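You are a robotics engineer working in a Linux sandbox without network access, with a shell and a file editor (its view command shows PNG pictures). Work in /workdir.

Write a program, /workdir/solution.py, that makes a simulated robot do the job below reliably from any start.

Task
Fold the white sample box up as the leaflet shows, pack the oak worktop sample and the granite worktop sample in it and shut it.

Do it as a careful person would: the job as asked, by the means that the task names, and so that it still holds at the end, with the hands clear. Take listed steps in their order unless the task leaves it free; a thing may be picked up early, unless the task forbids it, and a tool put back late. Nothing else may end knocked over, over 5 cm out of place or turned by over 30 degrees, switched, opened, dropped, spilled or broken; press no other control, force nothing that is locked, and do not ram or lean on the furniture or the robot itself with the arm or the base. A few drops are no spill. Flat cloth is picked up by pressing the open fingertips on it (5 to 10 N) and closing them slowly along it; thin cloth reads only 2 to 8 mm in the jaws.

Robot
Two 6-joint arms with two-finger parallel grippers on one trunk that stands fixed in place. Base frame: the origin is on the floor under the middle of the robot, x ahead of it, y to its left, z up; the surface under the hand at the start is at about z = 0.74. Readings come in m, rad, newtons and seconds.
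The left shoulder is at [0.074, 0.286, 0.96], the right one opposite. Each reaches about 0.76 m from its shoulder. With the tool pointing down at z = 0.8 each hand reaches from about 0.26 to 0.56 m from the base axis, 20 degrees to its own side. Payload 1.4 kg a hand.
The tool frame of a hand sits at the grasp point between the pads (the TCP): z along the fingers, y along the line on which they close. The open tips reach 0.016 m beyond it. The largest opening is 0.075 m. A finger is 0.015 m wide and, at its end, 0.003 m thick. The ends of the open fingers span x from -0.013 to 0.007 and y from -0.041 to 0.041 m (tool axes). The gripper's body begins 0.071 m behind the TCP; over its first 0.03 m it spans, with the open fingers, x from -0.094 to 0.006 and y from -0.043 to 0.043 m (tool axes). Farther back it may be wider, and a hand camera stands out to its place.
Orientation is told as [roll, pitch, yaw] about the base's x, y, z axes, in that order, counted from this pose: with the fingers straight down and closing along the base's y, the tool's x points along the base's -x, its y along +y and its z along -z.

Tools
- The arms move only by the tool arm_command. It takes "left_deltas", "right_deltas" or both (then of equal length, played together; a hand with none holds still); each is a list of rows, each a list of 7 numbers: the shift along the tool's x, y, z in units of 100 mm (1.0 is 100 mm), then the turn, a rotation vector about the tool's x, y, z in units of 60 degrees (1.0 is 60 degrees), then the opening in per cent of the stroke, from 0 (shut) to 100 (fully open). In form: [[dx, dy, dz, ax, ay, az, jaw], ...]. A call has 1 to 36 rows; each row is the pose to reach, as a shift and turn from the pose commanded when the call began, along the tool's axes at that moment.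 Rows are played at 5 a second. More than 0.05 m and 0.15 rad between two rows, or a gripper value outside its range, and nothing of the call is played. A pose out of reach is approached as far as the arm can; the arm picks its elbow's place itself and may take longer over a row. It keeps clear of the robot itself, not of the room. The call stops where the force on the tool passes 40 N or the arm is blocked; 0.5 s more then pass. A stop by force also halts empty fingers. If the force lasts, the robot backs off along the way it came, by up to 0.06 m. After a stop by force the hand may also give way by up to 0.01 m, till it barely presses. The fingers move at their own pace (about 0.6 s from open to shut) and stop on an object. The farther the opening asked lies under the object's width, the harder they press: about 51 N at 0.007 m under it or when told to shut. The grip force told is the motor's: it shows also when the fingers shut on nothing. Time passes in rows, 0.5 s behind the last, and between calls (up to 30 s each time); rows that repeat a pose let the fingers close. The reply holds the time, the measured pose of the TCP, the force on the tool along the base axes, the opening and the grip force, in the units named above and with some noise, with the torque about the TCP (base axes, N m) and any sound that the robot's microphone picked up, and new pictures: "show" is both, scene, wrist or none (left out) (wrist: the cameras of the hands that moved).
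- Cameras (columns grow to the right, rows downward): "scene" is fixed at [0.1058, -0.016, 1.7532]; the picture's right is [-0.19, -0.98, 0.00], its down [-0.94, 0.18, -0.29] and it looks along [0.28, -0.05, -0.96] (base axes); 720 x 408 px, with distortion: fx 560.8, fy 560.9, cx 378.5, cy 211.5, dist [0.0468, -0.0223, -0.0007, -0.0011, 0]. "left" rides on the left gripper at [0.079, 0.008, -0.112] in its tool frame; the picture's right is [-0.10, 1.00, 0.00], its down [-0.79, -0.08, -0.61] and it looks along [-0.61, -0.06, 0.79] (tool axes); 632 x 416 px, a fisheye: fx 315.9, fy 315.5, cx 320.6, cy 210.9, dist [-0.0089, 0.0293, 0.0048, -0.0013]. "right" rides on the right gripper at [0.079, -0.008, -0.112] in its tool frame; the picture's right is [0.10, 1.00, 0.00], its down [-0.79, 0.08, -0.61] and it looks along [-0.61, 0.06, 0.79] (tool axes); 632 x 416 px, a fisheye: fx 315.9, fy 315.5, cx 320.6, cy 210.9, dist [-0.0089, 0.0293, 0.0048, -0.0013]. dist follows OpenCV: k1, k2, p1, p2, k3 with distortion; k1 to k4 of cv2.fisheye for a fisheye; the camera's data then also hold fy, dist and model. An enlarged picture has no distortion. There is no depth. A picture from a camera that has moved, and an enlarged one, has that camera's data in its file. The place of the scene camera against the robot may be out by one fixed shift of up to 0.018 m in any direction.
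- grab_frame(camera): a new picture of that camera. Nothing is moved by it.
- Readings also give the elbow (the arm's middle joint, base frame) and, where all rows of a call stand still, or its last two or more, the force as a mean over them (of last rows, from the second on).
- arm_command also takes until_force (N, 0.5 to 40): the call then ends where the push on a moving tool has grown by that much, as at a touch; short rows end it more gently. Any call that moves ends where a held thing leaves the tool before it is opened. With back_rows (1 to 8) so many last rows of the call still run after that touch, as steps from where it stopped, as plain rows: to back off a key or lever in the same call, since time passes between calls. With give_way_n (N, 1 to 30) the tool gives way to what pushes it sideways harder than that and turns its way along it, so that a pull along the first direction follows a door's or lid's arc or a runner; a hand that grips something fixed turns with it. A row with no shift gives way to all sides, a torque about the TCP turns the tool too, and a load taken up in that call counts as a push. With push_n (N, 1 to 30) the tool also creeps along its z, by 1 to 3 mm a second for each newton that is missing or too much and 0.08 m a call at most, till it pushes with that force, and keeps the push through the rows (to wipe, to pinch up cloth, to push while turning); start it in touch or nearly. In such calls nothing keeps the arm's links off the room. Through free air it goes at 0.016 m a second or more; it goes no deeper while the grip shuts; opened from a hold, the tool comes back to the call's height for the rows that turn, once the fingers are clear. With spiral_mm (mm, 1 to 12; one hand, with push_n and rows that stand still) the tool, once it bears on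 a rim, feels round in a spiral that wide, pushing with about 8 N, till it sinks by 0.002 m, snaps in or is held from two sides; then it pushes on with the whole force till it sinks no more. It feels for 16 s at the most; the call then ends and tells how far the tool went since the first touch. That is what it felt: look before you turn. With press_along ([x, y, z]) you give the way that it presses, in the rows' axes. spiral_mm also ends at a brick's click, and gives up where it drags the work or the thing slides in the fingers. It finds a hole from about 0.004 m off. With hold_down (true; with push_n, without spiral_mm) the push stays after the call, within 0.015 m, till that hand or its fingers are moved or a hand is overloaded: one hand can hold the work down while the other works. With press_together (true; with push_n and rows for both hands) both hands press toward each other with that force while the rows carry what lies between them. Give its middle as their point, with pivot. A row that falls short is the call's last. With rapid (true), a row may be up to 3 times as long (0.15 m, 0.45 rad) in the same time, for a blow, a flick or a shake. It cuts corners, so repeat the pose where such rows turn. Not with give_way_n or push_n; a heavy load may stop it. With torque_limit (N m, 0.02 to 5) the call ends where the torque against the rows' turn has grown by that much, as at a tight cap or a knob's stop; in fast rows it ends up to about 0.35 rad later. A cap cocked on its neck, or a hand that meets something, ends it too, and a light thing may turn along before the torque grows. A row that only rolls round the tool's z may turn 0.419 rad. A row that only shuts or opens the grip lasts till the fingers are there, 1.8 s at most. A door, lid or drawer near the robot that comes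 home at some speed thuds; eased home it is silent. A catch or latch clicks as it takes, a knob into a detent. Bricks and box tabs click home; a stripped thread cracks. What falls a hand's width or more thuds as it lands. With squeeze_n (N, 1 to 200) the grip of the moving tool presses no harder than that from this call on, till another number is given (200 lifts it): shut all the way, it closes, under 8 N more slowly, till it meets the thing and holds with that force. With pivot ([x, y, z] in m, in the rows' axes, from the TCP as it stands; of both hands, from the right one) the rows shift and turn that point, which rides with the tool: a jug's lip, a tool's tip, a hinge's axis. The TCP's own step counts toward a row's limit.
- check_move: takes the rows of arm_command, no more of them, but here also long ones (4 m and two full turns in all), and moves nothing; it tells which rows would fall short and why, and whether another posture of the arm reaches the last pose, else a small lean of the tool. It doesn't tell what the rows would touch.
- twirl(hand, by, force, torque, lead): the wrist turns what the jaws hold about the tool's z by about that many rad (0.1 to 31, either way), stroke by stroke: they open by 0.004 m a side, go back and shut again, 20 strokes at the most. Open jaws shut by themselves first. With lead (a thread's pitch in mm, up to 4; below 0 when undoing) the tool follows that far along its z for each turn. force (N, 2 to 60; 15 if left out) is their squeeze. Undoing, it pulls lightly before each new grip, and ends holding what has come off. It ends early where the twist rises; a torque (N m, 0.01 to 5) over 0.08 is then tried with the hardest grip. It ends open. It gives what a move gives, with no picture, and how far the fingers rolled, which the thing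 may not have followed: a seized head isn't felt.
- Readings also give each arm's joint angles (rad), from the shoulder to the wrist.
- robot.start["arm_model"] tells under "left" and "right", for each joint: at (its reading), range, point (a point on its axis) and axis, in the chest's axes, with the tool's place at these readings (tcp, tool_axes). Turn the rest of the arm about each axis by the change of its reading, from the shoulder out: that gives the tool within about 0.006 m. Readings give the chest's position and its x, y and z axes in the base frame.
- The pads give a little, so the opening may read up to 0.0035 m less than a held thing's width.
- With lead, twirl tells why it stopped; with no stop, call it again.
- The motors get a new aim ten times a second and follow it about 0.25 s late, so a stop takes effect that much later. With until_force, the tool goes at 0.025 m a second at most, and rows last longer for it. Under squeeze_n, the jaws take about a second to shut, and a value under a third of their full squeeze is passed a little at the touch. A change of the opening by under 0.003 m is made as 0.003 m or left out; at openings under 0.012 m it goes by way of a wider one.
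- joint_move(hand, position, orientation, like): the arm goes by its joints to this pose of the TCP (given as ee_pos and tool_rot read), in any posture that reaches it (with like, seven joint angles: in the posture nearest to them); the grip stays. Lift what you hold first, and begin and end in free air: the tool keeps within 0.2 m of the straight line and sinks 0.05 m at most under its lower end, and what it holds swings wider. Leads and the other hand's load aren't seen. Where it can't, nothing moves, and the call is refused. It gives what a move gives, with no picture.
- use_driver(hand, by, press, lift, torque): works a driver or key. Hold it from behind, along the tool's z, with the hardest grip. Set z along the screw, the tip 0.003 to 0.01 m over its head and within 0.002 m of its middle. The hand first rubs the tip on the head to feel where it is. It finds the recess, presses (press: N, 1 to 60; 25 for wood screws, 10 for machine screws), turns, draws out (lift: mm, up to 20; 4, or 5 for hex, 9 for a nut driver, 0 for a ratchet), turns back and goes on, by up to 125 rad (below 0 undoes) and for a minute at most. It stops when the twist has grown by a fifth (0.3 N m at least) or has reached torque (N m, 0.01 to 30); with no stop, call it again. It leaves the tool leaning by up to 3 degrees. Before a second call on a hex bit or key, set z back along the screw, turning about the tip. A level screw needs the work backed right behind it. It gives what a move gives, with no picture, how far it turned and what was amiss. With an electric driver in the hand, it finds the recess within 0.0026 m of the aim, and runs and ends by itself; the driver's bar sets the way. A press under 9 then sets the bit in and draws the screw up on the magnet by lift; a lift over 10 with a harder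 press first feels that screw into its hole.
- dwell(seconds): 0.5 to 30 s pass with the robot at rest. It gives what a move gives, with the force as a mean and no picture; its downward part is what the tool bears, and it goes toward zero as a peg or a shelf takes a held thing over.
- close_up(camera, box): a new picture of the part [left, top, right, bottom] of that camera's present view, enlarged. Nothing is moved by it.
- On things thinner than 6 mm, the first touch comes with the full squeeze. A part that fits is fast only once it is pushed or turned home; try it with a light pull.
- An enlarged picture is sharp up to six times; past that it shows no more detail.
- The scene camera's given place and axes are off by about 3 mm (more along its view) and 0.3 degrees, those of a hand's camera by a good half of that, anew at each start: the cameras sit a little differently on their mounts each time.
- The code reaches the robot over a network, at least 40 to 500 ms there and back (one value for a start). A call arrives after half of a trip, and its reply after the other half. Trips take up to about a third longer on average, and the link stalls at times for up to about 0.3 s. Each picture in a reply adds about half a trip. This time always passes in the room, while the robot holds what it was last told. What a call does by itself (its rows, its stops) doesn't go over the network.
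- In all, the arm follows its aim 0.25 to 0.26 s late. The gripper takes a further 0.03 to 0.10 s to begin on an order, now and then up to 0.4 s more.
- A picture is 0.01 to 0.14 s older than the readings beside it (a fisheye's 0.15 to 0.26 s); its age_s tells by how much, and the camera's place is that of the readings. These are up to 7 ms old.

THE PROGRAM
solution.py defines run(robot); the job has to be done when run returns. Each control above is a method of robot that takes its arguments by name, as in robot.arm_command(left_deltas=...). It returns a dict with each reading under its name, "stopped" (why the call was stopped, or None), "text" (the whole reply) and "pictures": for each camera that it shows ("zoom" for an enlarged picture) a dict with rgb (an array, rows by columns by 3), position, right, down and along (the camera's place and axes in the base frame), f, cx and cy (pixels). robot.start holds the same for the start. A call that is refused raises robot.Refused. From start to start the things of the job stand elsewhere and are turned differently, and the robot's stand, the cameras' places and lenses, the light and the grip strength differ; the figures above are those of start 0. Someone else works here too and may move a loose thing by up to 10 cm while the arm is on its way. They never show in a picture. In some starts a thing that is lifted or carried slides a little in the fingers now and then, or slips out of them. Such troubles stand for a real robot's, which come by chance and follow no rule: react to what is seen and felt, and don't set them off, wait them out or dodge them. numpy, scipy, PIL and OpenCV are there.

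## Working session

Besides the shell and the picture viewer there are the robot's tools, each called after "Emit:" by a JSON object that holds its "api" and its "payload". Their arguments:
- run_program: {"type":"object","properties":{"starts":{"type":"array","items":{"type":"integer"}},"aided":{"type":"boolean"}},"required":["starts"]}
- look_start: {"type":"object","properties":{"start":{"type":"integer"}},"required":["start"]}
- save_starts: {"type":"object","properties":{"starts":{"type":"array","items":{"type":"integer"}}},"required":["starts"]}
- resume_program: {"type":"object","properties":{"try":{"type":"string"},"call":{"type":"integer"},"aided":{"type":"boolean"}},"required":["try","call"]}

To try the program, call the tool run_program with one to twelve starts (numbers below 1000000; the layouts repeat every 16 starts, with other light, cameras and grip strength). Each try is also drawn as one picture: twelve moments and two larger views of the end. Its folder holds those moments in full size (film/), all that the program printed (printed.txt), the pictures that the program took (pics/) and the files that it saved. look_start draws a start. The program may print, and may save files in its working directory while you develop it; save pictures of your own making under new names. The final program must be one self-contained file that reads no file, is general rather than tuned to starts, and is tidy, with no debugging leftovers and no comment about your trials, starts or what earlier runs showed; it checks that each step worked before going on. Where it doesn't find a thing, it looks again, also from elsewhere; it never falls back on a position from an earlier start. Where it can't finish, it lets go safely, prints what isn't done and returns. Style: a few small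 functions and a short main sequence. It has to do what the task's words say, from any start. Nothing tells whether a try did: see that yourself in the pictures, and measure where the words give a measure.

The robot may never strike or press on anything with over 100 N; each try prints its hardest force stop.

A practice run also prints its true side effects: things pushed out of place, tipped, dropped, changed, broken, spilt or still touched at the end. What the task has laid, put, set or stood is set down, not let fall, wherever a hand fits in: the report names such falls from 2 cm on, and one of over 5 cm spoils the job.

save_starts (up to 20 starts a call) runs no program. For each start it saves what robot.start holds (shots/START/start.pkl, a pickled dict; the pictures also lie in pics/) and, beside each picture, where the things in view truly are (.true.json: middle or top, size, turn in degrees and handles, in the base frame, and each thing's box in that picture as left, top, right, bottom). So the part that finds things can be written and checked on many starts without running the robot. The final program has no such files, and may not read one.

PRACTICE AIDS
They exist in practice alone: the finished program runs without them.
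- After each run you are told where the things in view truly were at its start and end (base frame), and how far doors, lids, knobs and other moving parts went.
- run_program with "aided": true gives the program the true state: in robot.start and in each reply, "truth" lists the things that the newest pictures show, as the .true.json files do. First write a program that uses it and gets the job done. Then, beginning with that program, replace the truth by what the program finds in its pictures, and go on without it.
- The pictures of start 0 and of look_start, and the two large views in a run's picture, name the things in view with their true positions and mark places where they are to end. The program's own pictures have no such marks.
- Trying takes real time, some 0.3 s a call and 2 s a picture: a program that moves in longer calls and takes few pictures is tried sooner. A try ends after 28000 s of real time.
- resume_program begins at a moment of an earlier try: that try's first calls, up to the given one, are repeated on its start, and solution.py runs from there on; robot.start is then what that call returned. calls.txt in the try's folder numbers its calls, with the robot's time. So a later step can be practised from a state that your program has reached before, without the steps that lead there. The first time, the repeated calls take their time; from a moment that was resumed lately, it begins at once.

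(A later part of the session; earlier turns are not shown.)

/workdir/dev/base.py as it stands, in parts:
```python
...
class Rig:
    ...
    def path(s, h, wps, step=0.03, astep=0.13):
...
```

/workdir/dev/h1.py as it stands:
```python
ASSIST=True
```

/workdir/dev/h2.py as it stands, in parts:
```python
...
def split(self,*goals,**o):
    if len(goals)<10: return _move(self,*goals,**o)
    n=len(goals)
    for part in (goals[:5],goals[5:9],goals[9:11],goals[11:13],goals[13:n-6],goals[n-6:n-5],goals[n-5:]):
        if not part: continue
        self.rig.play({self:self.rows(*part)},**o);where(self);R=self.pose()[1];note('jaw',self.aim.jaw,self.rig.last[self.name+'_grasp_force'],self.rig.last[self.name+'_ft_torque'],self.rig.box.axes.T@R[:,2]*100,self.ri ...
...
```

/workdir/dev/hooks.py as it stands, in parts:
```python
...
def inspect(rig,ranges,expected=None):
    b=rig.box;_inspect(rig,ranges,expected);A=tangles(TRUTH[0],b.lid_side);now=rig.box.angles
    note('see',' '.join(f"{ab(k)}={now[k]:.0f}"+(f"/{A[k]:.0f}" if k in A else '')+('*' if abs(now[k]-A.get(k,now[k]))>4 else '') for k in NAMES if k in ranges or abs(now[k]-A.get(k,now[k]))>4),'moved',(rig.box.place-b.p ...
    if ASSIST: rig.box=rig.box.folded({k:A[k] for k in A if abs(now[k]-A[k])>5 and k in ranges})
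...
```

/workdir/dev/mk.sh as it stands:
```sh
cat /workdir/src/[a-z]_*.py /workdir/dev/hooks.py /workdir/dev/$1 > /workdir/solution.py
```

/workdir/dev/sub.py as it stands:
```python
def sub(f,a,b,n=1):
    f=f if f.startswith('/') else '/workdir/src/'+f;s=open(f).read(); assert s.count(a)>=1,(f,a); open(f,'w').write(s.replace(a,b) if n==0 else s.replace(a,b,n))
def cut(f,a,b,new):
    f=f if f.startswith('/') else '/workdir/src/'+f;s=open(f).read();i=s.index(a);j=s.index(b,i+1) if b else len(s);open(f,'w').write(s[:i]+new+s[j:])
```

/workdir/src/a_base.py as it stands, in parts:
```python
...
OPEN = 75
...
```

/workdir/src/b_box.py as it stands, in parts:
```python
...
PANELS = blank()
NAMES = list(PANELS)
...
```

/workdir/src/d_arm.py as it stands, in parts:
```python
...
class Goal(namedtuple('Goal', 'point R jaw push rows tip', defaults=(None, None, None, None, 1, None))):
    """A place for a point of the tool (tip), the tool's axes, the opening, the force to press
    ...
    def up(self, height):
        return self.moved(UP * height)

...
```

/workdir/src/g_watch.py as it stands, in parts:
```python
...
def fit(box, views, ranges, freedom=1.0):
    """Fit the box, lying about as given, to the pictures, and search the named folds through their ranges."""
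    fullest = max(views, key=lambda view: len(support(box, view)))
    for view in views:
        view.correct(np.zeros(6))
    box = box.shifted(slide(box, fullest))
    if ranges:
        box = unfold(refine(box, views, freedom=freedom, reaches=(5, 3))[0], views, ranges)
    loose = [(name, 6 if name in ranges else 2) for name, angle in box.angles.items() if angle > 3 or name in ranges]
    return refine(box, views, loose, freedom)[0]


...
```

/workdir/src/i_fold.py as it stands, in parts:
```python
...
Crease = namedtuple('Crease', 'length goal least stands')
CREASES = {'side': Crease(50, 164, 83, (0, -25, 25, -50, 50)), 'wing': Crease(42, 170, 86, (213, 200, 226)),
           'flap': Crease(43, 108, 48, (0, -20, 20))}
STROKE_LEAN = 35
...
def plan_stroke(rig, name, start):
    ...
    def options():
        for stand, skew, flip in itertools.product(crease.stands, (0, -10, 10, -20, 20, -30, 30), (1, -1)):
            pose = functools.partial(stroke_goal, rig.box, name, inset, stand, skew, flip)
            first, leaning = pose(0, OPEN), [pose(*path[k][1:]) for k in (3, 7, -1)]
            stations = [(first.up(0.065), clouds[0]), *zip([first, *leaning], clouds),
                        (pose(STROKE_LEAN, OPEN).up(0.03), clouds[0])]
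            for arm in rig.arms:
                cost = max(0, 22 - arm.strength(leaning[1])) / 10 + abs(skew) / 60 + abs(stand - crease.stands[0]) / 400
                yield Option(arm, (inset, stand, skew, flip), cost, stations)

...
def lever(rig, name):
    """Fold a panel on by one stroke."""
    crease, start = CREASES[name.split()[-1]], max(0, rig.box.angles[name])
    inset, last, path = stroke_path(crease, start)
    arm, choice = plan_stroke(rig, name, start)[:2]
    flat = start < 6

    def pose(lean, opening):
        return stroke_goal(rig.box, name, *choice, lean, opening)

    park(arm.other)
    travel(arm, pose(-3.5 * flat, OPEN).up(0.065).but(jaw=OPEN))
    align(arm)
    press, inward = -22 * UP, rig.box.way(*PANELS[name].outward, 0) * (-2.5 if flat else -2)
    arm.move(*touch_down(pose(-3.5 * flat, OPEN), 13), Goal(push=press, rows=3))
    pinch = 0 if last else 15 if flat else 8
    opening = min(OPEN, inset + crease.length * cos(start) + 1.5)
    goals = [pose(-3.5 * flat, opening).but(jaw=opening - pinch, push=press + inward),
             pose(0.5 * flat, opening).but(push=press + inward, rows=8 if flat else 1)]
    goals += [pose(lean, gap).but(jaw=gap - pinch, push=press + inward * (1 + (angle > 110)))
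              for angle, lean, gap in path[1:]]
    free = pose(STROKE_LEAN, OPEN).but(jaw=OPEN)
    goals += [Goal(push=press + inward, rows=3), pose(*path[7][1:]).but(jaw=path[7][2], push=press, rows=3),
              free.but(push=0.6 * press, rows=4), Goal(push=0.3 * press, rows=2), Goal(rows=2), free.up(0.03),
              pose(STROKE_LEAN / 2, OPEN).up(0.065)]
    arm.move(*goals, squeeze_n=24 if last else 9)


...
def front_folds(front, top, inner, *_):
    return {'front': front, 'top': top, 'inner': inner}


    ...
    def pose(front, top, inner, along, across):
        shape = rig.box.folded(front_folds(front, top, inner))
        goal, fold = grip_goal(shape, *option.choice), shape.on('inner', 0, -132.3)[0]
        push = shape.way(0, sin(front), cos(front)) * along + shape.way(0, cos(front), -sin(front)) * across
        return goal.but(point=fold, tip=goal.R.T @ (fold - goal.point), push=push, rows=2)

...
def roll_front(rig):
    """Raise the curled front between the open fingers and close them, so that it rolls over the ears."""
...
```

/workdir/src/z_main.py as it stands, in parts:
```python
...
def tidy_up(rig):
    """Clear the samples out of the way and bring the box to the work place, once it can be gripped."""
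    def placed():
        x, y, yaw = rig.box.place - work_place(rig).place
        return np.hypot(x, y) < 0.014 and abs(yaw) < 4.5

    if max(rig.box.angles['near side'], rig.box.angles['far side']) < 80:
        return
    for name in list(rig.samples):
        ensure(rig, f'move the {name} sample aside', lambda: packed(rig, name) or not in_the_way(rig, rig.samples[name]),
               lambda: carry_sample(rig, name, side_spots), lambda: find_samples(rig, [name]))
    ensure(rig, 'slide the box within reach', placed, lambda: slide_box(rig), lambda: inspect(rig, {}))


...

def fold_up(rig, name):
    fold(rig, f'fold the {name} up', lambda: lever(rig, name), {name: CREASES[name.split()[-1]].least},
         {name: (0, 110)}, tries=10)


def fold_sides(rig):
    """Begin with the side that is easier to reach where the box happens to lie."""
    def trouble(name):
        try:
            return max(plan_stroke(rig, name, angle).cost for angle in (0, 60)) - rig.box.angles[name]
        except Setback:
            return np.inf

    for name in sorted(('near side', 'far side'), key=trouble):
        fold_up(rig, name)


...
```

Emit:
{"api": "resume_program", "payload": {"try": "090_start8", "call": 79, "aided": true}}

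```text
start 8: the program ran to its end; ended at 242 s after 20 calls; force stops 0; side effects: none; picture: runs/091_start8/film.png
truly, at the start (base frame, m): white sample box middle [0.435, -0.031, 0.741], turned 4.0 degrees; oak worktop sample middle [0.518, 0.355, 0.75], turned 154.0 degrees; white sample box inside top [0.435, -0.03, 0.743], turned 4.0 degrees; granite worktop sample middle [0.533, -0.407, 0.75], turned 36.0 degrees; white sample box left lid wing middle [0.321, 0.162, 0.741], turned to 0.0 degrees (shut 90.0, open 0.0); white sample box left front ear middle [0.331, -0.141, 0.741], turned to -0.0 degrees (shut 90.0, open 0.0); white sample box lid middle [0.421, 0.165, 0.741], turned to 0.0 degrees (shut 90.0, open 0.0); white sample box lid flap middle [0.415, 0.257, 0.741], turned to 0.0 degrees (shut 90.0, open 0.0); white sample box inner wall middle [0.446, -0.188, 0.741], turned to 0.0 degrees (shut 90.0, open 0.0); white sample box wall top middle [0.444, -0.16, 0.741], turned to -0.0 degrees (shut 90.0, open 0.0); white sample box left back ear middle [0.317, 0.061, 0.741], turned to 0.0 degrees (shut 90.0, open 0.0); white sample box back wall middle [0.428, 0.07, 0.741], turned to -0.0 degrees (shut 90.0, open 0.0); white sample box front wall middle [0.442, -0.132, 0.741], turned to -0.0 degrees (shut 90.0, open 0.0); white sample box left side middle [0.324, -0.039, 0.741], turned to 0.0 degrees (shut 90.0, open 0.0); white sample box right lid wing middle [0.521, 0.176, 0.741], turned to 0.0 degrees (shut 90.0, open 0.0); white sample box right back ear middle [0.539, 0.077, 0.741], turned to 0.0 degrees (shut 90.0, open 0.0)
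truly, at the end (base frame, m): white sample box middle [0.433, -0.032, 0.741], turned 4.0 degrees; oak worktop sample middle [0.518, 0.355, 0.75], turned 154.0 degrees; white sample box inside top [0.433, -0.03, 0.743], turned 4.0 degrees; granite worktop sample middle [0.533, -0.407, 0.75], turned 36.0 degrees; white sample box left side middle [0.343, -0.038, 0.766], turned to 82.3 degrees (shut 90.0, open 0.0); white sample box left back ear middle [0.333, 0.062, 0.765], turned to -6.6 degrees (shut 90.0, open 0.0); white sample box left front ear middle [0.347, -0.141, 0.765], turned to -6.6 degrees (shut 90.0, open 0.0); white sample box back wall middle [0.426, 0.069, 0.742], turned to 0.1 degrees (shut 90.0, open 0.0); white sample box left lid wing middle [0.318, 0.161, 0.742], turned to 0.0 degrees (shut 90.0, open 0.0); white sample box front wall middle [0.44, -0.133, 0.742], turned to 0.1 degrees (shut 90.0, open 0.0); white sample box wall top middle [0.442, -0.161, 0.742], turned to -0.0 degrees (shut 90.0, open 0.0); white sample box lid middle [0.419, 0.165, 0.742], turned to -0.1 degrees (shut 90.0, open 0.0); white sample box inner wall middle [0.444, -0.188, 0.742], turned to -0.0 degrees (shut 90.0, open 0.0); white sample box right side middle [0.544, -0.024, 0.742], turned to 0.1 degrees (shut 90.0, open 0.0); white sample box right back ear middle [0.536, 0.076, 0.742], turned to 0.1 degrees (shut 90.0, open 0.0); white sample box right front ear middle [0.551, -0.126, 0.742], turned to 0.2 degrees (shut 90.0, open 0.0)
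truly, parts that move: white sample box left lid wing turns from 90 (shut) to 0 (open) degrees: 0 at the start, 0 to 0 on the way, 0 at the end; white sample box left front ear turns from 90 (shut) to 0 (open) degrees: -0 at the start, -20.6 to -0 on the way, -6.6 at the end; white sample box lid turns from 90 (shut) to 0 (open) degrees: 0 at the start, -0.2 to 0 on the way, -0.1 at the end; white sample box lid flap turns from 90 (shut) to 0 (open) degrees: 0 at the start, 0 to 0 on the way, 0 at the end; white sample box inner wall turns from 90 (shut) to 0 (open) degrees: 0 at the start, 0 to 0 on the way, -0 at the end; white sample box wall top turns from 90 (shut) to 0 (open) degrees: -0 at the start, -0 to -0 on the way, -0 at the end; white sample box left back ear turns from 90 (shut) to 0 (open) degrees: 0 at the start, -20.9 to 0.1 on the way, -6.6 at the end; white sample box back wall turns from 90 (shut) to 0 (open) degrees: -0 at the start, -0 to 0.2 on the way, 0.1 at the end
```

```bash
cd /workdir; cat runs/091_start8/dbg.txt | cut -c1-900; sed -n 100,150p dev/lib2.py
```

```text
[79] (52, np.True_, [(np.float64(69.0), np.float64(0.0), np.float64(71.41839747726502)), (np.float64(77.0), np.float64(5.0), np.float64(68.75297401951815)), (np.float64(85.0), np.float64(10.0), np.float64(65.65095541176086)), (np.float64(93.0), np.float64(15.0), np.float64(62.123727507919526)), (np.float64(101.0), np.float64(20.0), np.float64(58.185739532878785)), (np.float64(109.0), np.float64(25.0), np.float64(53.854428089288476)), (np.float64(117.0), np.float64(30.0), np.float64(49.15011880893801)), (np.float64(125.0), np.float64(35.0), np.float64(44.095906303027576)), (np.float64(131.5), np.float64(33.302020606370654), np.float64(39.824990627190324)), (np.float64(138.0),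 np.float64(32.49218454083321), np.float64(36.48257366330756)), (np.float64(144.5), np.float64(30.876670203939653), np.float64(33.242527809580785)), (np.float64(151.0), np.float64(28.242982474693058), np.float64(30.18
[83]     l [-35.1  30.8   0.3] aim [-34.4  25.    3. ] F [-4.3  0.8 22.2] o 61.3
[83] jaw 62.137384220492294 0.1 [0.1, -0.78, 0.0] [-21.6 -47.1 -85.5] [-22.4 -50.  -83.7]
[84]    peek  err [2.1 2.4] -0.2 ns=89.5
[85]     l [-32.5  30.2   0.8] aim [-34.4  25.    3. ] F [-8.7  0.9 24.2] o 42.7
[85] jaw 44.095906303027576 0.0 [0.06, -0.38, -0.05] [-48.6 -46.6 -73.9] [-49.7 -50.  -70.9]
[86]    peek  err [2.1 2.4] -0.2 ns=122.6
[87]     l [-33.1  30.    1.4] aim [-34.4  25.    3. ] F [-3.4  0.1 21. ] o 35.6
[87] jaw 36.48257366330756 0.0 [-0.03, 0.0, -0.01] [-45.8 -48.5 -74.5] [-46.5 -50.  -73. ]
[88]    peek  err [2.1 2.4] -0.2 ns=134.7
[89]     l [-35.6  29.9   2.4] aim [-34.4  25.    3. ] F [-0.6 -0.7 19.5] o 31.2
[89] jaw 30.18603480608754 3.1 [-0.15, 0.39, -0.02] [-41.4 -49.6 -76.3] [-41.  -50.  -76.3]
[90]    peek  err [2.1 2.4] -0.2 ns=141.3 nbe=-13.5 nfe=-13.5
[91]     l [-39.8  29.1   6.1] aim [-34.4  25.    3. ] F [-2.6  1.3 22.3] o 25.8
[91] jaw 25.082169406085466 3.7 [-0.11, 0.31, 0.02] [-29.8 -50.5 -81. ] [-28.2 -50.  -81.9]
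[92]    peek  err [2.1 2.4] -0.2 ns=145.8 nbe=-20.9 nfe=-20.6
[93]     l [-34.4  31.    1.4] aim [-34.4  25.    3. ] F [-2.9  0.3 22.6] o 43.3
[93] jaw 44.095906303027576 0.1 [0.06, -0.41, -0.04] [-49.6 -46.7 -73.2] [-49.7 -50.  -70.9]
[94]    peek  err [2.1 2.4] -0.2 ns=121.9 nbe=-6.6 nfe=-6.6
[95]     l [-35.   25.7  65.6] aim [-34.4  25.   68. ] F [ 5.7 -4.4 -1.2] o 75.0
[95] jaw 75 0.0 [0.04, 0.05, -0.02] [-26.4 -49.6 -82.7] [-26.  -50.  -82.6]
[96]    peek  err [2.1 2.4] -0.2 ns=82.3
[99] see ns=79/82 nfe=0/-7* nbe=0/-7* moved [-0.1  0.6  0.4] err [2. 3.] 0.2 0.83 0.78
[99] real 31
def ratchet(g,name,L,goal,along,base=None,ph1=35,dmax=52,dbg=False,hold=3,ph0=-3.5,sq=9,fb=15,fl=2.5):
    """one stroke of a fold with one finger standing on the panel's flat parent"""
    par,dist,u2,_=PANELS[name];u=g.V(*u2,0);ax=np.cross(u,UP);th0=angle(g,name)
    flat=th0<6;d=min(dmax,70-L*np.cos(D(th0)));s0=L*np.sin(D(th0))+1.5
    reach=(s0+d*np.sin(D(ph1)))/L;last=reach>1.15
    th1=goal if last else min(goal,ph1+np.degrees(np.arcsin(min(reach,1))))
    gap=lambda th,ph:min(75,d*np.cos(D(ph))+L*np.cos(D(th-ph))+1.5)
    thm=min(th1,ph1+90);path=[(th0+(thm-th0)*k,ph1*k) for k in np.linspace(0,1,8)]
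    if not last: path=[(min(th1,ph+np.degrees(np.arcsin(min(1,(s0+d*np.sin(D(ph)))/L)))),ph) for _,ph in path]
    path=[(th,ph,gap(th,ph)) for th,ph in path];r=d*np.sin(D(ph1))
    for t in np.linspace(thm,th1,int((th1-thm)/7)+2)[1:]:
        x,z=d+r*np.cos(D(t))+1.4*np.sin(D(t)),r*np.sin(D(t))-1.4*np.cos(D(t))-1.4
        path.append((t,np.degrees(np.arctan2(z,x)),np.hypot(x,z)) if t>ph1+90 else path[-1])
    def setup(y,be,flip):
        Rt=lambda ph:rv(ax*D(ph))@rv(u*D(be))@frame(-UP,flip*ax)
        sy=np.sign(Rt(0)[:,1]@u);fx=-0.003+0.008*np.clip(-Rt(0)[2,0]*8,-1,1)
        return g.C+u*(dist-d)*1e-3+g.V(*np.abs(u2[::-1]),0)*y*1e-3+UP*0.003,Rt,lambda o:np.array([fx,-sy*(o*5e-4+0.001),TIP])
    clouds=[cloud(g,**bend(name,t)) for t in (th0,path[3][0],thm,th1)]
    def options():
        for y in along:
            for be in (0,-10,10,-20,20,-30,30):
                for flip in (1,-1):
                    P,Rt,fi=setup(y,be,flip);hov=UP*0.065
                    poses=[(P+h-Rt(ph)@fi(o),Rt(ph),c) for h,ph,o,c in ((hov,0,75,clouds[0]),(0,0,75,clouds[0]),(0,*path[3][1:],clouds[1]),(0,*path[7][1:],clouds[2]),(0,*path[-1][1:],clouds[3]),(UP*0.03,ph1,75,clouds[0]))]
                    for a in (g.L,g.R): yield a,(y,be,flip),max(0,22-strength(a,*poses[3][:2]))/10+abs(be)/60+abs(y-np.mean(along))/400+0.15*(g.mem.get('used')!=(a.h,flip)),poses
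    a,key=best(g,options(),f'{name} d {d:.0f} to {th1:.0f}',False);P,Rt,fi=setup(*key);g.mem['used']=(a.h,key[2])
    park(other(a));f=fi(75);Fz=-UP*22;lat=-u*(fl if flat else 2)
    go(a,P+UP*0.065,Rt(ph0*flat),f,100)
    a.move([(P+UP*0.008,),(None,),(P-UP*0.005,None,None,None,3),(None,),(P,None,None,Fz*0.6,3)],f)
    if dbg: a.rp(f'down want {g.B.T@(P-g.C)*1e3}',f)
    jaw=lambda o:float(np.clip(o/0.75,0,100));bias=0 if last else fb if flat else 8
    o=gap(th0,0)
    wps=[(P,None,None,Fz,2),(P,None,jaw(o-bias),Fz+lat,1,fi(o)),(P,Rt(0.5*flat),None,Fz+lat,8 if flat else 1,fi(o))]
    for th,ph,o in path[1:]: wps.append((P,Rt(ph),jaw(o-bias),Fz+lat*(1+(th>110)),1,fi(o)))
    wps+=[(P,None,None,Fz+lat,hold if th1>100 else 2,fi(o)),(P,Rt(ph1),jaw(path[7][2]),Fz,3,fi(path[7][2])),(P,None,100,Fz*0.6,4,f),(P,None,100,Fz*0.3,2,f),(P,None,100,None,2,f),(P+UP*0.06,None,None,None,2,f)]
    for w in ((wps[:3],wps[3:6],wps[6:10],wps[10:]) if dbg>1 else (wps,)):
        g.play({a:a.rows(w,f)},squeeze_n=24 if last else sq if flat else 9);f=w[-1][5]
        if dbg>1: a.rp('',f);see(g,cam=a.h,quiet=True)
    see(g,'free')
def crease(g,name,L,rest,goal,along,**kw):
    for i in range(6):
        if angle(g,name)>rest: return
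        ratchet(g,name,L,goal,along,**kw)
```

```bash
cd /workdir; cat > /tmp/e.py <<'E'
import sys;sys.path.insert(0,'/workdir/dev')
from sub import *
sub('i_fold.py',"Crease(50, 164, 83,","Crease(50, 158, 79,")
sub('i_fold.py',"goals += [Goal(push=press + inward, rows=3), pose(*path[7][1:])","goals += [Goal(push=press + inward, rows=6 if last else 3), pose(*path[7][1:])")
sub('i_fold.py',"(pose(STROKE_LEAN, OPEN).up(0.03), clouds[0])]","(pose(STROKE_LEAN, OPEN).up(0.03), clouds[0]), (pose(STROKE_LEAN / 2, OPEN).up(0.065), clouds[0])]")
sub('g_watch.py',"    loose = [(name, 6 if name in ranges else 2) for name, angle in box.angles.items() if angle > 3 or name in ranges]\n",
"""    loose = [(name, 6 if name in ranges else 3) for name in NAMES[1:]
             if name in ranges or max(box.angles[name], box.angles[PANELS[name].parent]) > 3]
""")
cut('z_main.py',"def fold_up(rig, name):","def fold_sides",'''def fold_up(rig, name):
    """Lever a panel till it nearly stands, then give it up to two strokes more to stand better."""
    least = CREASES[name.split()[-1]].least
    strokes = functools.partial(fold, rig, f'fold the {name} up', lambda: lever(rig, name), ranges={name: (0, 110)})
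    strokes({name: least - 6}, tries=10)
    with contextlib.suppress(Unfinished):
        strokes({name: least}, tries=2)


''')
sub('z_main.py',"rig.box.angles['far side']) < 80:","rig.box.angles['far side']) < 73:")
E
cat dev/sub.py; python3 /tmp/e.py; grep -n "def fold_up" -A12 src/z_main.py; cat dev/t2.py
```

```text
def sub(f,a,b,n=1):
    f=f if f.startswith('/') else '/workdir/src/'+f;s=open(f).read(); assert s.count(a)>=1,(f,a); open(f,'w').write(s.replace(a,b) if n==0 else s.replace(a,b,n))
def cut(f,a,b,new):
    f=f if f.startswith('/') else '/workdir/src/'+f;s=open(f).read();i=s.index(a);j=s.index(b,i+1) if b else len(s);open(f,'w').write(s[:i]+new+s[j:])
56:def fold_up(rig, name):
57-    """Lever a panel till it nearly stands, then give it up to two strokes more to stand better."""
58-    least = CREASES[name.split()[-1]].least
59-    strokes = functools.partial(fold, rig, f'fold the {name} up', lambda: lever(rig, name), ranges={name: (0, 110)})
60-    strokes({name: least - 6}, tries=10)
61-    with contextlib.suppress(Unfinished):
62-        strokes({name: least}, tries=2)
63-
64-
65-def fold_sides(rig):
66-    """Begin with the side that is easier to reach where the box happens to lie."""
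67-    def trouble(name):
68-        try:
exec(open('v0.py').read());exec(open('fake.py').read())
from geo import truth
import traceback
EDGE=[.21,.36,.32,.27,.16,.22,.26,.27,.26,.3,.25,.3,.21,.21,.3,.21];FOOT=[.55,.735,.68,.62,.555,.57,.61,.63,.585,.67,.655,.68,.56,.54,.68,.67]
V=len(sys.argv)>2;NEXT={};LOW=[]
def align(arm,steady=False): arm.rig.robot.calls+=1
def inspect(rig,ranges,expected=None):
    rig.box=NEXT.pop('box',rig.box).folded({**(expected or {}),**NEXT.pop('ang',{})});shapes=[rig.box]
    chosen = np.isin(SURFACE_PANEL, [NAMES.index(name) for name in ranges or ['floor']])
    spot = (2 * shapes[-1].surface()[chosen].mean(0) + rig.box.centre) / 3
    arm = min(rig.arms, key=lambda arm: parked(arm) - 0.1 * arm.side * np.sign(spot[1]))
    park(arm.other);face(arm,spot,0.32);arm.other.look()
def sight_samples(rig,view,names):
    for n in names: rig.samples[n]=TS[n].copy()
    return names
_lever=lever
def lever(rig,name):
    _lever(rig,name);a=rig.box.angles[name];NEXT['ang']={name:min(0.6*(stroke_path(CREASES[name.split()[-1]],a)[2][-1][0]-12),92) if a>5 else 20}
_slide=slide_box
def slide_box(rig): _slide(rig);NEXT['box']=work_place(rig)
_carry=carry_sample
def carry_sample(rig,name,spots):
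    _carry(rig,name,spots);TS[name]=rig.samples[name].copy();LOW.append(f'{name}>{TS[name][:2].round(2).tolist()}')
    if name=='oak': rig.robot.w=0
_lock=lock_front
def lock_front(rig): rig.clicked=True;_lock(rig)
_choose=choose
def choose(options,busy=None):
    who=traceback.extract_stack()[-2].name;t=time.time()
    try: o=_choose(options,busy)
    except Setback: raise Unfinished('no plan '+who)
    m=2-o.cost
    if V and who!='face': print('  ',who,o.arm.name,str(o.choice)[-70:],round(m,2),round(time.time()-t,1))
    if m<0.8: LOW.append(f'{who}:{m:.1f}')
    return o
_op=Arm.opening
Arm.opening=lambda s:51 if traceback.extract_stack()[-2].name=='carry_sample' else _op(s)
def let_go(rig): raise
for n in eval(sys.argv[1]):
    t=time.time();rig=Rig(Fake(n));C,yaw,T=truth(n);LOW.clear()
    rig.box=Box(*C[:2],(np.degrees(yaw)+90)%360-90);rig.table_edge=EDGE[n];rig.leaflet=(FOOT[n],C[1]-.25,C[1]+.25);rig.bare[:]=(PLAN[...,0]>EDGE[n])
    TS={k:np.r_[T[k+' worktop sample']['centre'][:2],T[k+' worktop sample']['yaw']] for k in('oak','granite')}
    try: park(*rig.arms);find_samples(rig,('oak','granite'));fold_box(rig);pack_samples(rig);shut_box(rig);park(*rig.arms);r='ok'
    except (Unfinished,Setback) as e: r=str(e)+' '+str([f.name for f in traceback.extract_tb(sys.exc_info()[2])][-7:])
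    print(n,r,LOW,rig.robot.calls,rig.robot.rows,round(time.time()-t),flush=True)
```

```bash
cd /workdir; sh dev/mk.sh h1.py
```

```text
(no output)
```

Emit:
{"api": "run_program", "payload": {"starts": [8,3,12], "aided": true}}

```text
start 8: the program ran to its end; ended at 789 s after 280 calls; force stops 0; side effects: none; picture: runs/092_start8/film.png
truly, at the start (base frame, m): white sample box middle [0.435, -0.031, 0.741], turned 4.0 degrees; oak worktop sample middle [0.518, 0.355, 0.75], turned 154.0 degrees; white sample box inside top [0.435, -0.03, 0.743], turned 4.0 degrees; granite worktop sample middle [0.533, -0.407, 0.75], turned 36.0 degrees; white sample box left lid wing middle [0.321, 0.162, 0.741], turned to 0.0 degrees (shut 90.0, open 0.0); white sample box left front ear middle [0.331, -0.141, 0.741], turned to -0.0 degrees (shut 90.0, open 0.0); white sample box lid middle [0.421, 0.165, 0.741], turned to 0.0 degrees (shut 90.0, open 0.0); white sample box lid flap middle [0.415, 0.257, 0.741], turned to 0.0 degrees (shut 90.0, open 0.0); white sample box inner wall middle [0.446, -0.188, 0.741], turned to 0.0 degrees (shut 90.0, open 0.0); white sample box wall top middle [0.444, -0.16, 0.741], turned to -0.0 degrees (shut 90.0, open 0.0); white sample box left back ear middle [0.317, 0.061, 0.741], turned to 0.0 degrees (shut 90.0, open 0.0); white sample box back wall middle [0.428, 0.07, 0.741], turned to -0.0 degrees (shut 90.0, open 0.0); white sample box front wall middle [0.442, -0.132, 0.741], turned to -0.0 degrees (shut 90.0, open 0.0); white sample box left side middle [0.324, -0.039, 0.741], turned to 0.0 degrees (shut 90.0, open 0.0); white sample box right lid wing middle [0.521, 0.176, 0.741], turned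 to 0.0 degrees (shut 90.0, open 0.0); white sample box right back ear middle [0.539, 0.077, 0.741], turned to 0.0 degrees (shut 90.0, open 0.0)
truly, at the end (base frame, m): white sample box middle [0.392, -0.034, 0.741], turned 4.0 degrees; oak worktop sample middle [0.518, 0.355, 0.75], turned 154.0 degrees; white sample box inside top [0.391, -0.032, 0.743], turned 4.0 degrees; granite worktop sample middle [0.533, -0.407, 0.75], turned 36.0 degrees; white sample box inner wall middle [0.397, -0.121, 0.8], turned to 69.3 degrees (shut 90.0, open 0.0); white sample box left front ear middle [0.335, -0.112, 0.77], turned to 87.6 degrees (shut 90.0, open 0.0); white sample box wall top middle [0.399, -0.141, 0.784], turned to 25.6 degrees (shut 90.0, open 0.0); white sample box left side middle [0.302, -0.04, 0.766], turned to 81.7 degrees (shut 90.0, open 0.0); white sample box front wall middle [0.398, -0.125, 0.761], turned to 52.2 degrees (shut 90.0, open 0.0); white sample box right front ear middle [0.459, -0.105, 0.771], turned to 85.7 degrees (shut 90.0, open 0.0); white sample box left back ear middle [0.295, 0.061, 0.766], turned to -0.6 degrees (shut 90.0, open 0.0); white sample box right side middle [0.482, -0.028, 0.766], turned to 79.5 degrees (shut 90.0, open 0.0); white sample box back wall middle [0.385, 0.067, 0.742], turned to 0.1 degrees (shut 90.0, open 0.0); white sample box lid flap middle [0.373, 0.254, 0.742], turned to 0.2 degrees (shut 90.0, open 0.0); white sample box right back ear middle [0.476, 0.073, 0.766], turned to 0.2 degrees (shut 90.0, open 0.0); white sample box left lid wing middle [0.278, 0.16, 0.742], turned to 0.1 degrees (shut 90.0, open 0.0)
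truly, parts that move: white sample box left lid wing turns from 90 (shut) to 0 (open) degrees: 0 at the start, 0 to 0.1 on the way, 0.1 at the end; white sample box left front ear turns from 90 (shut) to 0 (open) degrees: -0 at the start, -0.3 to 160.4 on the way, 87.6 at the end; white sample box lid turns from 90 (shut) to 0 (open) degrees: 0 at the start, -0.1 to 5.2 on the way, -0.1 at the end; white sample box lid flap turns from 90 (shut) to 0 (open) degrees: 0 at the start, 0 to 0.2 on the way, 0.2 at the end; white sample box inner wall turns from 90 (shut) to 0 (open) degrees: 0 at the start, 0 to 119.7 on the way, 69.3 at the end; white sample box wall top turns from 90 (shut) to 0 (open) degrees: -0 at the start, -2.4 to 98.2 on the way, 25.6 at the end; white sample box left back ear turns from 90 (shut) to 0 (open) degrees: 0 at the start, -0.7 to 0.2 on the way, -0.6 at the end; white sample box back wall turns from 90 (shut) to 0 (open) degrees: -0 at the start, -1.6 to 2.5 on the way, 0.1 at the end
[280] END could not roll the front wall over

start 3: the program ran to its end; ended at 938 s after 328 calls; force stops 1, the hardest at 40 N; side effects: none; picture: runs/092_start3/film.png
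truly, at the start (base frame, m): white sample box middle [0.449, -0.16, 0.741], turned -8.0 degrees; oak worktop sample middle [0.5, 0.295, 0.75], turned 128.0 degrees; white sample box inside top [0.45, -0.159, 0.743], turned -8.0 degrees; granite worktop sample middle [0.479, -0.438, 0.75], turned 162.0 degrees; white sample box inner wall middle [0.426, -0.315, 0.741], turned to 0.0 degrees (shut 90.0, open 0.0); white sample box left front ear middle [0.325, -0.245, 0.741], turned to -0.0 degrees (shut 90.0, open 0.0); short pine block middle [0.55, 0.68, 0.91], turned -5.0 degrees; white sample box wall top middle [0.431, -0.288, 0.741], turned to -0.0 degrees (shut 90.0, open 0.0); white sample box front wall middle [0.435, -0.26, 0.741], turned to -0.0 degrees (shut 90.0, open 0.0); white sample box lid flap middle [0.492, 0.125, 0.741], turned to 0.0 degrees (shut 90.0, open 0.0); white sample box left lid wing middle [0.379, 0.053, 0.741], turned to 0.0 degrees (shut 90.0, open 0.0); white sample box left side middle [0.339, -0.144, 0.741], turned to 0.0 degrees (shut 90.0, open 0.0)
truly, at the end (base frame, m): white sample box middle [0.399, -0.036, 0.742], turned 2.0 degrees; oak worktop sample middle [0.421, 0.376, 0.75], turned 89.0 degrees; white sample box inside top [0.399, -0.035, 0.743], turned 2.0 degrees; granite worktop sample middle [0.479, -0.438, 0.75], turned 162.0 degrees; white sample box inner wall middle [0.402, -0.126, 0.802], turned to 64.8 degrees (shut 90.0, open 0.0); white sample box left front ear middle [0.341, -0.113, 0.77], turned to 87.6 degrees (shut 90.0, open 0.0); white sample box wall top middle [0.403, -0.144, 0.783], turned to 24.6 degrees (shut 90.0, open 0.0); white sample box left side middle [0.309, -0.04, 0.766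], turned to 82.3 degrees (shut 90.0, open 0.0); white sample box front wall middle [0.402, -0.128, 0.761], turned to 51.7 degrees (shut 90.0, open 0.0); white sample box right front ear middle [0.465, -0.109, 0.771], turned to 86.9 degrees (shut 90.0, open 0.0); white sample box left back ear middle [0.304, 0.061, 0.766], turned to -3.0 degrees (shut 90.0, open 0.0); white sample box right side middle [0.49, -0.033, 0.766], turned to 78.5 degrees (shut 90.0, open 0.0); white sample box back wall middle [0.395, 0.065, 0.742], turned to -0.0 degrees (shut 90.0, open 0.0); white sample box lid flap middle [0.388, 0.252, 0.742], turned to 0.2 degrees (shut 90.0, open 0.0); white sample box right back ear middle [0.487, 0.068, 0.766], turned to 0.0 degrees (shut 90.0, open 0.0); white sample box left lid wing middle [0.291, 0.16, 0.742], turned to 0.2 degrees (shut 90.0, open 0.0)
truly, parts that move: white sample box inner wall turns from 90 (shut) to 0 (open) degrees: 0 at the start, 0 to 113.3 on the way, 64.8 at the end; white sample box left front ear turns from 90 (shut) to 0 (open) degrees: -0 at the start, -3.2 to 160.2 on the way, 87.6 at the end; white sample box wall top turns from 90 (shut) to 0 (open) degrees: -0 at the start, -4 to 97.1 on the way, 24.6 at the end; white sample box front wall turns from 90 (shut) to 0 (open) degrees: -0 at the start, -0 to 91.4 on the way, 51.7 at the end; white sample box lid flap turns from 90 (shut) to 0 (open) degrees: 0 at the start, 0 to 0.2 on the way, 0.2 at the end; white sample box left lid wing turns from 90 (shut) to 0 (open) degrees: 0 at the start, 0 to 0.2 on the way, 0.2 at the end; white sample box left side turns from 90 (shut) to 0 (open) degrees: 0 at the start, 0 to 90.7 on the way, 82.3 at the end; white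 sample box right front ear turns from 90 (shut) to 0 (open) degrees: -0 at the start, -0.2 to 158.7 on the way, 86.9 at the end
[127] fold the near side up: stopped in row 4 (left hand): the force on the tool passed its limit at 40 N (the readi
[328] END could not roll the front wall over

start 12: the program ran to its end; ended at 516 s after 224 calls; force stops 0; side effects: none; picture: runs/092_start12/film.png
truly, at the start (base frame, m): white sample box middle [0.372, -0.007, 0.741], turned 157.0 degrees; oak worktop sample middle [0.372, 0.215, 0.75], turned -11.0 degrees; white sample box inside top [0.371, -0.009, 0.743], turned 157.0 degrees; granite worktop sample middle [0.293, -0.443, 0.75], turned 84.0 degrees; white sample box lid middle [0.296, -0.19, 0.741], turned to 0.0 degrees (shut 90.0, open 0.0); white sample box right front ear middle [0.309, 0.13, 0.741], turned to -0.0 degrees (shut 90.0, open 0.0); white sample box left lid wing middle [0.388, -0.231, 0.741], turned to 0.0 degrees (shut 90.0, open 0.0); white sample box right side middle [0.269, 0.035, 0.741], turned to 0.0 degrees (shut 90.0, open 0.0); white sample box lid flap middle [0.261, -0.274, 0.741], turned to 0.0 degrees (shut 90.0, open 0.0); white sample box front wall middle [0.411, 0.086, 0.741], turned to -0.0 degrees (shut 90.0, open 0.0); white sample box wall top middle [0.422, 0.112, 0.741], turned to -0.0 degrees (shut 90.0, open 0.0); white sample box back wall middle [0.333, -0.101, 0.741], turned to -0.0 degrees (shut 90.0, open 0.0); white sample box inner wall middle [0.432, 0.137, 0.741], turned to 0.0 degrees (shut 90.0, open 0.0); white sample box left back ear middle [0.436, -0.143, 0.741], turned to 0.0 degrees (shut 90.0, open 0.0); white sample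 box right lid wing middle [0.202, -0.154, 0.741], turned to 0.0 degrees (shut 90.0, open 0.0); white sample box right back ear middle [0.231, -0.058, 0.741], turned to 0.0 degrees (shut 90.0, open 0.0)
truly, at the end (base frame, m): white sample box middle [0.369, 0.04, 0.741], turned 175.0 degrees; oak worktop sample middle [0.444, 0.434, 0.75], turned 89.0 degrees; white sample box inside top [0.369, 0.039, 0.743], turned 175.0 degrees; granite worktop sample middle [0.293, -0.443, 0.75], turned 84.0 degrees; white sample box right side middle [0.259, 0.049, 0.742], turned to 0.1 degrees (shut 90.0, open 0.0); white sample box right back ear middle [0.251, -0.051, 0.742], turned to 0.2 degrees (shut 90.0, open 0.0); white sample box right front ear middle [0.267, 0.152, 0.742], turned to 0.3 degrees (shut 90.0, open 0.0); white sample box front wall middle [0.378, 0.141, 0.742], turned to 0.2 degrees (shut 90.0, open 0.0); white sample box back wall middle [0.361, -0.06, 0.742], turned to 0.0 degrees (shut 90.0, open 0.0); white sample box wall top middle [0.38, 0.169, 0.742], turned to -0.1 degrees (shut 90.0, open 0.0); white sample box lid flap middle [0.346, -0.247, 0.742], turned to 0.0 degrees (shut 90.0, open 0.0); white sample box left side middle [0.46, 0.033, 0.766], turned to 80.0 degrees (shut 90.0, open 0.0); white sample box inner wall middle [0.382, 0.197, 0.742], turned to -0.0 degrees (shut 90.0, open 0.0); white sample box right lid wing middle [0.253, -0.151, 0.742], turned to 0.2 degrees (shut 90.0, open 0.0); white sample box left back ear middle [0.454, -0.067, 0.765], turned to -4.9 degrees (shut 90.0, open 0.0); white sample box left front ear middle [0.47, 0.135, 0.765], turned to -4.7 degrees (shut 90.0, open 0.0)
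truly, parts that move: white sample box lid turns from 90 (shut) to 0 (open) degrees: 0 at the start, -0.1 to 0.1 on the way, -0.1 at the end; white sample box right front ear turns from 90 (shut) to 0 (open) degrees: -0 at the start, -0 to 0.3 on the way, 0.3 at the end; white sample box left lid wing turns from 90 (shut) to 0 (open) degrees: 0 at the start, 0 to 0 on the way, 0 at the end; white sample box right side turns from 90 (shut) to 0 (open) degrees: 0 at the start, 0 to 0.1 on the way, 0.1 at the end; white sample box lid flap turns from 90 (shut) to 0 (open) degrees: 0 at the start, 0 to 0 on the way, 0 at the end; white sample box front wall turns from 90 (shut) to 0 (open) degrees: -0 at the start, -0.2 to 0.4 on the way, 0.2 at the end; white sample box wall top turns from 90 (shut) to 0 (open) degrees: -0 at the start, -0.1 to -0 on the way, -0.1 at the end; white sample box back wall turns from 90 (shut) to 0 (open) degrees: -0 at the start, -0.2 to 0.1 on the way, 0 at the end
[127] fold the near side up: a pose is out of reach; looking again
[137] fold the near side up: a pose is out of reach; looking again
[147] fold the near side up: a pose is out of reach; looking again
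[157] fold the near side up: a pose is out of reach; looking again
[167] fold the near side up: a pose is out of reach; looking again
[177] fold the near side up: a pose is out of reach; looking again
[187] fold the near side up: a pose is out of reach; looking again
[197] fold the near side up: a pose is out of reach; looking again
[207] fold the near side up: a pose is out of reach; looking again
[217] fold the near side up: a pose is out of reach; looking again
[224] END could not fold the near side up
```

```bash
cd /workdir; grep -v "^ \|^$" runs/092_start8/dbg.txt | cut -c1-150 | tail -28; echo;  grep -v "^ \|^$" runs/092_start3/dbg.txt | cut -c1-150 | tail -22; echo; grep -v "^ \|^$" runs/092_start12/dbg.txt | cut -c1-200 | sed -n 12,22p
```

```text
[64] see ns=34/35 moved [ 1.1 -0.2 -0.2] err [2. 2.] -0.2 0.91 0.97
[72] see ns=50/51 moved [0.3 0.5 0.5] err [1.7 2.3] -0.1 0.97 0.98
[80] see ns=71/73 moved [-0.2 -1.4  0.3] err [1.9 2.3] 0.0 0.79 0.74
[88] see ns=77/79 moved [ 0.5 -1.1  0.3] err [3.  2.5] 0.1 0.83 0.76
[97] see  moved [-34.8  -4.9   0. ] err [ 3.  -0.3] -0.2 0.82
[105] see ns=79/82 moved [1.1 0.9 0.3] err [2.5 2.3] -0.3 0.86 0.77
[114] see fs=6/7 moved [ 0.1 -0.4  0. ] err [3.3 2.2] 0.7 0.99 0.99
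[121] see fs=10/10 moved [ 0.9 -0.3  0.7] err [2.8 1.5] -0.3 0.98 0.99
[128] see fs=25/27 moved [-1.7 -0.5  0.1] err [2.9 2.6] 0.3 1.00 0.98
[135] see fs=44/42 moved [ 1.3 -0.5  0.6] err [3.7 1.8] 0.4 1.00 0.99
[142] see fs=66/62 moved [ 0.6 -0.3  0.4] err [4.1 0.9] 0.4 0.99 0.98
[150] see fs=77/75 moved [ 2.4 -2.5  0.1] err [4.6 0.9] 0.4 0.99 0.96
[158] see fs=81/79 moved [ 1.4 -2.8 -0. ] err [4.  0.9] 0.3 0.99 0.95
[174] see nfe=87/88 fs=83/79* moved [ 0.3 -0.9 -0.7] err [1.5 2.6] -0.2 0.86 0.89
[189] see ffe=85/86 moved [-1.  -1.6  0.5] err [2.  1.9] 0.2 0.96 0.92
[208] see front=43/43 top=48/49 inner=1/1 moved [0.3 0.3 0.6] err [2.7 0.6] 0.5 0.85 0.87
[225] see front=50/52 top=52/49 inner=16/16 moved [0.4 0.9 0.6] err [1.8 2.5] 0.7 0.91 0.88
[234] STOP stopped in row 5 (right hand): the held thing left the tool; the commanded pose is now the ['move', 'play', 'play']
[243] see front=51/52 top=85/55* inner=14/54* moved [-1.   0.6  0.4] err [2.  2.4] -0.3 0.87 0.90
[260] see front=47/52* top=55/26* inner=39/64* moved [-0.2  0.   0.1] err [1.8 1.9] -0.2 0.84 0.90
[268] STOP stopped in row 10 (right hand): the held thing left the tool; the commanded pose is now th ['move', 'play', 'play']
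[270] STOP stopped in row 5 (right hand): the held thing left the tool; the commanded pose is now the ['move', 'play', 'play']
[272] STOP stopped in row 7 (right hand): the held thing left the tool; the commanded pose is now the ['move', 'play', 'play']
[280] see front=48/52* top=54/26* inner=44/69* moved [-2.8  0.7  0.2] err [1.1 1.7] -0.1 0.86 0.91
[280] !! END could not roll the front wall over
[280] ld_box
<run_path>.Unfinished: could not roll the front wall over
[280] real 803

[185] see ns=70/72 moved [-0.4 -2.5 -0. ] err [-5.5 -0.1] 0.6 0.74 0.98
[187]  align lever l [-0.2  6.4  0.2] [ 0.1  2.  -0.7 -0.2 -0.3  0.1] err [-5.7  6.4] 0.7
[193] see ns=75/78 moved [ 0.1 -6.6 -0.1] err [-4.6 -0.2] 0.6 0.80 0.79
[195]  align lever l [-0.3  6.9  0.1] [ 0.2  1.7 -0.8 -0.1 -0.3  0.1] err [-4.9  6.7] 0.7
[201] see ns=78/81 moved [-1.7 -6.7 -0.2] err [-5.6 -0. ] 0.6 0.82 0.74
[209] see ns=79/82 moved [-1.5 -1.5  0.1] err [-5.9 -0.2] 0.6 0.82 0.79
[215]  align take r [-4.   1.9  0.2] [-0.   0.  -0.5 -0.1  0.   0.2] err [-8.6  1.4] 0.9
[224] see nfe=87/88 moved [ 0.7 -2.9 -1. ] err [-5.9 -1.5] -0.1 0.89 0.90
[239] see ffe=86/87 moved [ 0.2 -1.9  0.4] err [-7.6 -1.4] 0.4 0.96 0.88
[243]  align take l [0. 0. 0.] [ 2.8 -4.1 -0.   0.2 -0.   0.2] err [-4.2 -1.3] 0.2
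[258] see front=44/45 top=46/45 inner=-1/1 moved [-0.7 -1.8  0.1] err [-4.9 -2. ] 0.3 0.85 0.83
[264]  align roll_front r [-3.9  2.2 -0.1] [-0.   1.  -0.6 -0.  -0.6  0. ] err [-7.3  0.1] 0.3
[275] see front=50/51 top=49/49 inner=4/1 fs=83/78* moved [ 2.1 -1.2  0.1] err [-5.3 -1.1] 0.4 0.89 0.81
[292] see front=50/52 top=49/50 inner=11/8 fs=83/78* moved [ 1.9 -0.3  0.6] err [-6.4 -0.7] 0.6 0.89 0.86
[301] STOP stopped in row 6 (right hand): the held thing left the tool; the commanded pose is now the ['move', 'play', 'play']
[303] STOP stopped in row 3 (right hand): the held thing left the tool; the commanded pose is now the ['move', 'play', 'play']
[311] see front=52/52 top=89/53* inner=9/59* moved [ 0.3 -2.3  0.3] err [-5.4 -1.2] 0.5 0.84 0.89
[328] see front=45/52* top=57/25* inner=39/65* fs=83/78* moved [1.7 0.4 0.3] err [-5.7 -1.4] 0.5 0.90 0.89
[328] !! END could not roll the front wall over
[328] ld_box
<run_path>.Unfinished: could not roll the front wall over
[328] real 894

[74] see fs=22/24 moved [-4.6  0.5  0.4] err [-15.2  -0.6] 1.8 1.00 0.95
[81] see fs=32/37* moved [-0.7 -0.4  0.4] err [-15.5  -0.3] 1.8 1.00 0.95
[88] see fs=56/55 moved [ 0.1 -2.4 -0.1] err [-14.2   0.5] 1.7 1.00 0.94
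[96] see fs=75/74 moved [ 1.9 -3.  -0.2] err [-14.5   0.1] 1.7 0.99 0.90
[99] oak [352. 216. 171.] err [-20.   1.] 2
[105] oak [424. 436.  90.] err [-20.   2.] 1
[116] see  moved [ 6.1 44.3 17.4] err [-14.6   2.2] 1.5 0.99
[124] see fs=81/80 moved [ 0.2  1.2 -0.3] err [-14.2   4.2] 1.5 0.99 0.97
[127] ["left hand out of reach, approached as far as the arm can: row 11 (row 11: the arm would meet the robot's body; short by 0.004 m and 0.017 rad)"]
[127] !! fold the near side up: a pose is out of reach; looking again
[132] swing
```

```bash
cd /workdir; sed -n 124,130p runs/092_start12/calls.txt | cut -c1-400; grep -n "def roll_over" -A32 dev/lib*.py | cut -c1-260 | cut -d- -f3- ; cat > dev/h2.py <<'E'
FROM=('092_start8',208);WATCH=('roll_front',)
def main(rig):
    roll_front(rig);inspect(rig,{'front': (0, 96), 'top': (0, 110), 'inner': (-6, 112)},front_folds(90, 80, 98))
E
sh dev/mk.sh h2.py
```

```text
124 327.2 s grab_frame
125 332.0 s arm_command
126 332.1 s grab_frame
127 335.1 s arm_command
128 337.1 s arm_command
129 338.3 s arm_command
130 339.5 s arm_command
dev/lib3.py:89:def roll_over(g,a,dbg=True,ru=30,rl=23):
    u=g.V(0,1,0);X=lambda q:g.W(0,-76.7+q[0],1.4+q[1]);b=other(a);A=g.mem['ang'];f0,t0,i0=A['front'],A['top'],A['inner']
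    dr=lambda t:np.array([-np.cos(D(t)),np.sin(D(t))]);nr=lambda t:dr(t-90);jx=lambda t:dr(180-t)
    lower=lambda f:rl*dr(f)+1.5*nr(f)
    upper=lambda f,t,i:49.3*dr(f)+6.8*dr(f+t)+ru*dr(f+t+i)+1.5*nr(f+t+i)
    def both(f,t,i):
        c=upper(f,t,i)-lower(f);return lower(f),np.degrees(np.arctan2(c[1],c[0])),np.linalg.norm(c)
    _,tau,o=both(78,86,6);off=o*jx(tau)
    path=[(upper(f0,t0,i0)-off+d,tau,o,np.zeros(2)) for d in ([-25,45],[-22,0])]
    path+=[(upper(f,t,i)-off,tau,o,-n*nr(f+t+i)) for f,t,i,n in ((f0,t0,i0,0),(60,64,2,1.2),(72,75,4,3))]
    path+=[both(f,t,i)+(np.array(F),) for f,t,i,F in ((78,86,6,(1,-4.5)),(84,98,8,(2,-6.5)),(89,110,9,(2.5,-7.5)),(90,119,12,(3,-7.5)),(90,120,22,(3,-7)),(90,120,31,(3,-7)),(90,102,54,(3,-6)),(90,82,80,(3,-5)),(90,66,105,(3,-4)))]
    print([(round(p[1]),round(p[2])) for p in path[5:]])
    def setup(be,flip):
        def pose(q,tau,o,F):
            j=u*np.cos(D(tau))+UP*np.sin(D(tau));R=rv(j*D(be))@frame(u*np.sin(D(tau))-UP*np.cos(D(tau)),flip*g.V(1,0,0))
            return X(q),R,o/0.75,u*F[0]+UP*F[1],2,np.array([-0.003,-np.sign(R[:,1]@j)*o*5e-4,TIP])
        return [pose(*k) for k in path]
    pts=cloud(g,front=90,top=90,inner=90)
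    _,key=best(g,((a,(be,flip),abs(be)/60,[(w[0]-w[1]@w[5],w[1],pts) for w in setup(be,flip)]) for be in (0,-12,12,-25,25) for flip in (1,-1)),'fork')
    W=setup(*key)
    go(a,W[0][0],W[0][1],W[0][5],W[0][2])
    for i,j in ((1,6),(6,9),(9,11),(11,14)):
        snd(a.move(W[i:j]+[W[j-1]],W[i-1][5]))
        if dbg:
            a.rp(f'want {g.B.T@(W[j-1][0]-g.C)*1e3}',W[j-1][5]);T=see(g,quiet=True)
    P,R,_,F,_,f=W[-1];f0=f*[1,0.6,1];R=frame(-UP,R[:,0])
    for j,F in ((0,4),(0,10),(15,6),(24,3)):
        snd(a.move([(P,R,j,u*2-UP*F,3,f0),(P,R,j,u*2-UP*F,3,f0)],f0));a.rp('shut',f0);see(g,quiet=True)
    p,R=a.pose();a.aim=(p,R)
    a.move([(p,R,None,None,3),(p,R,70),(p,R,70,None,2),(p+UP*0.06,)],(0,0,0));see(g,'free')
```

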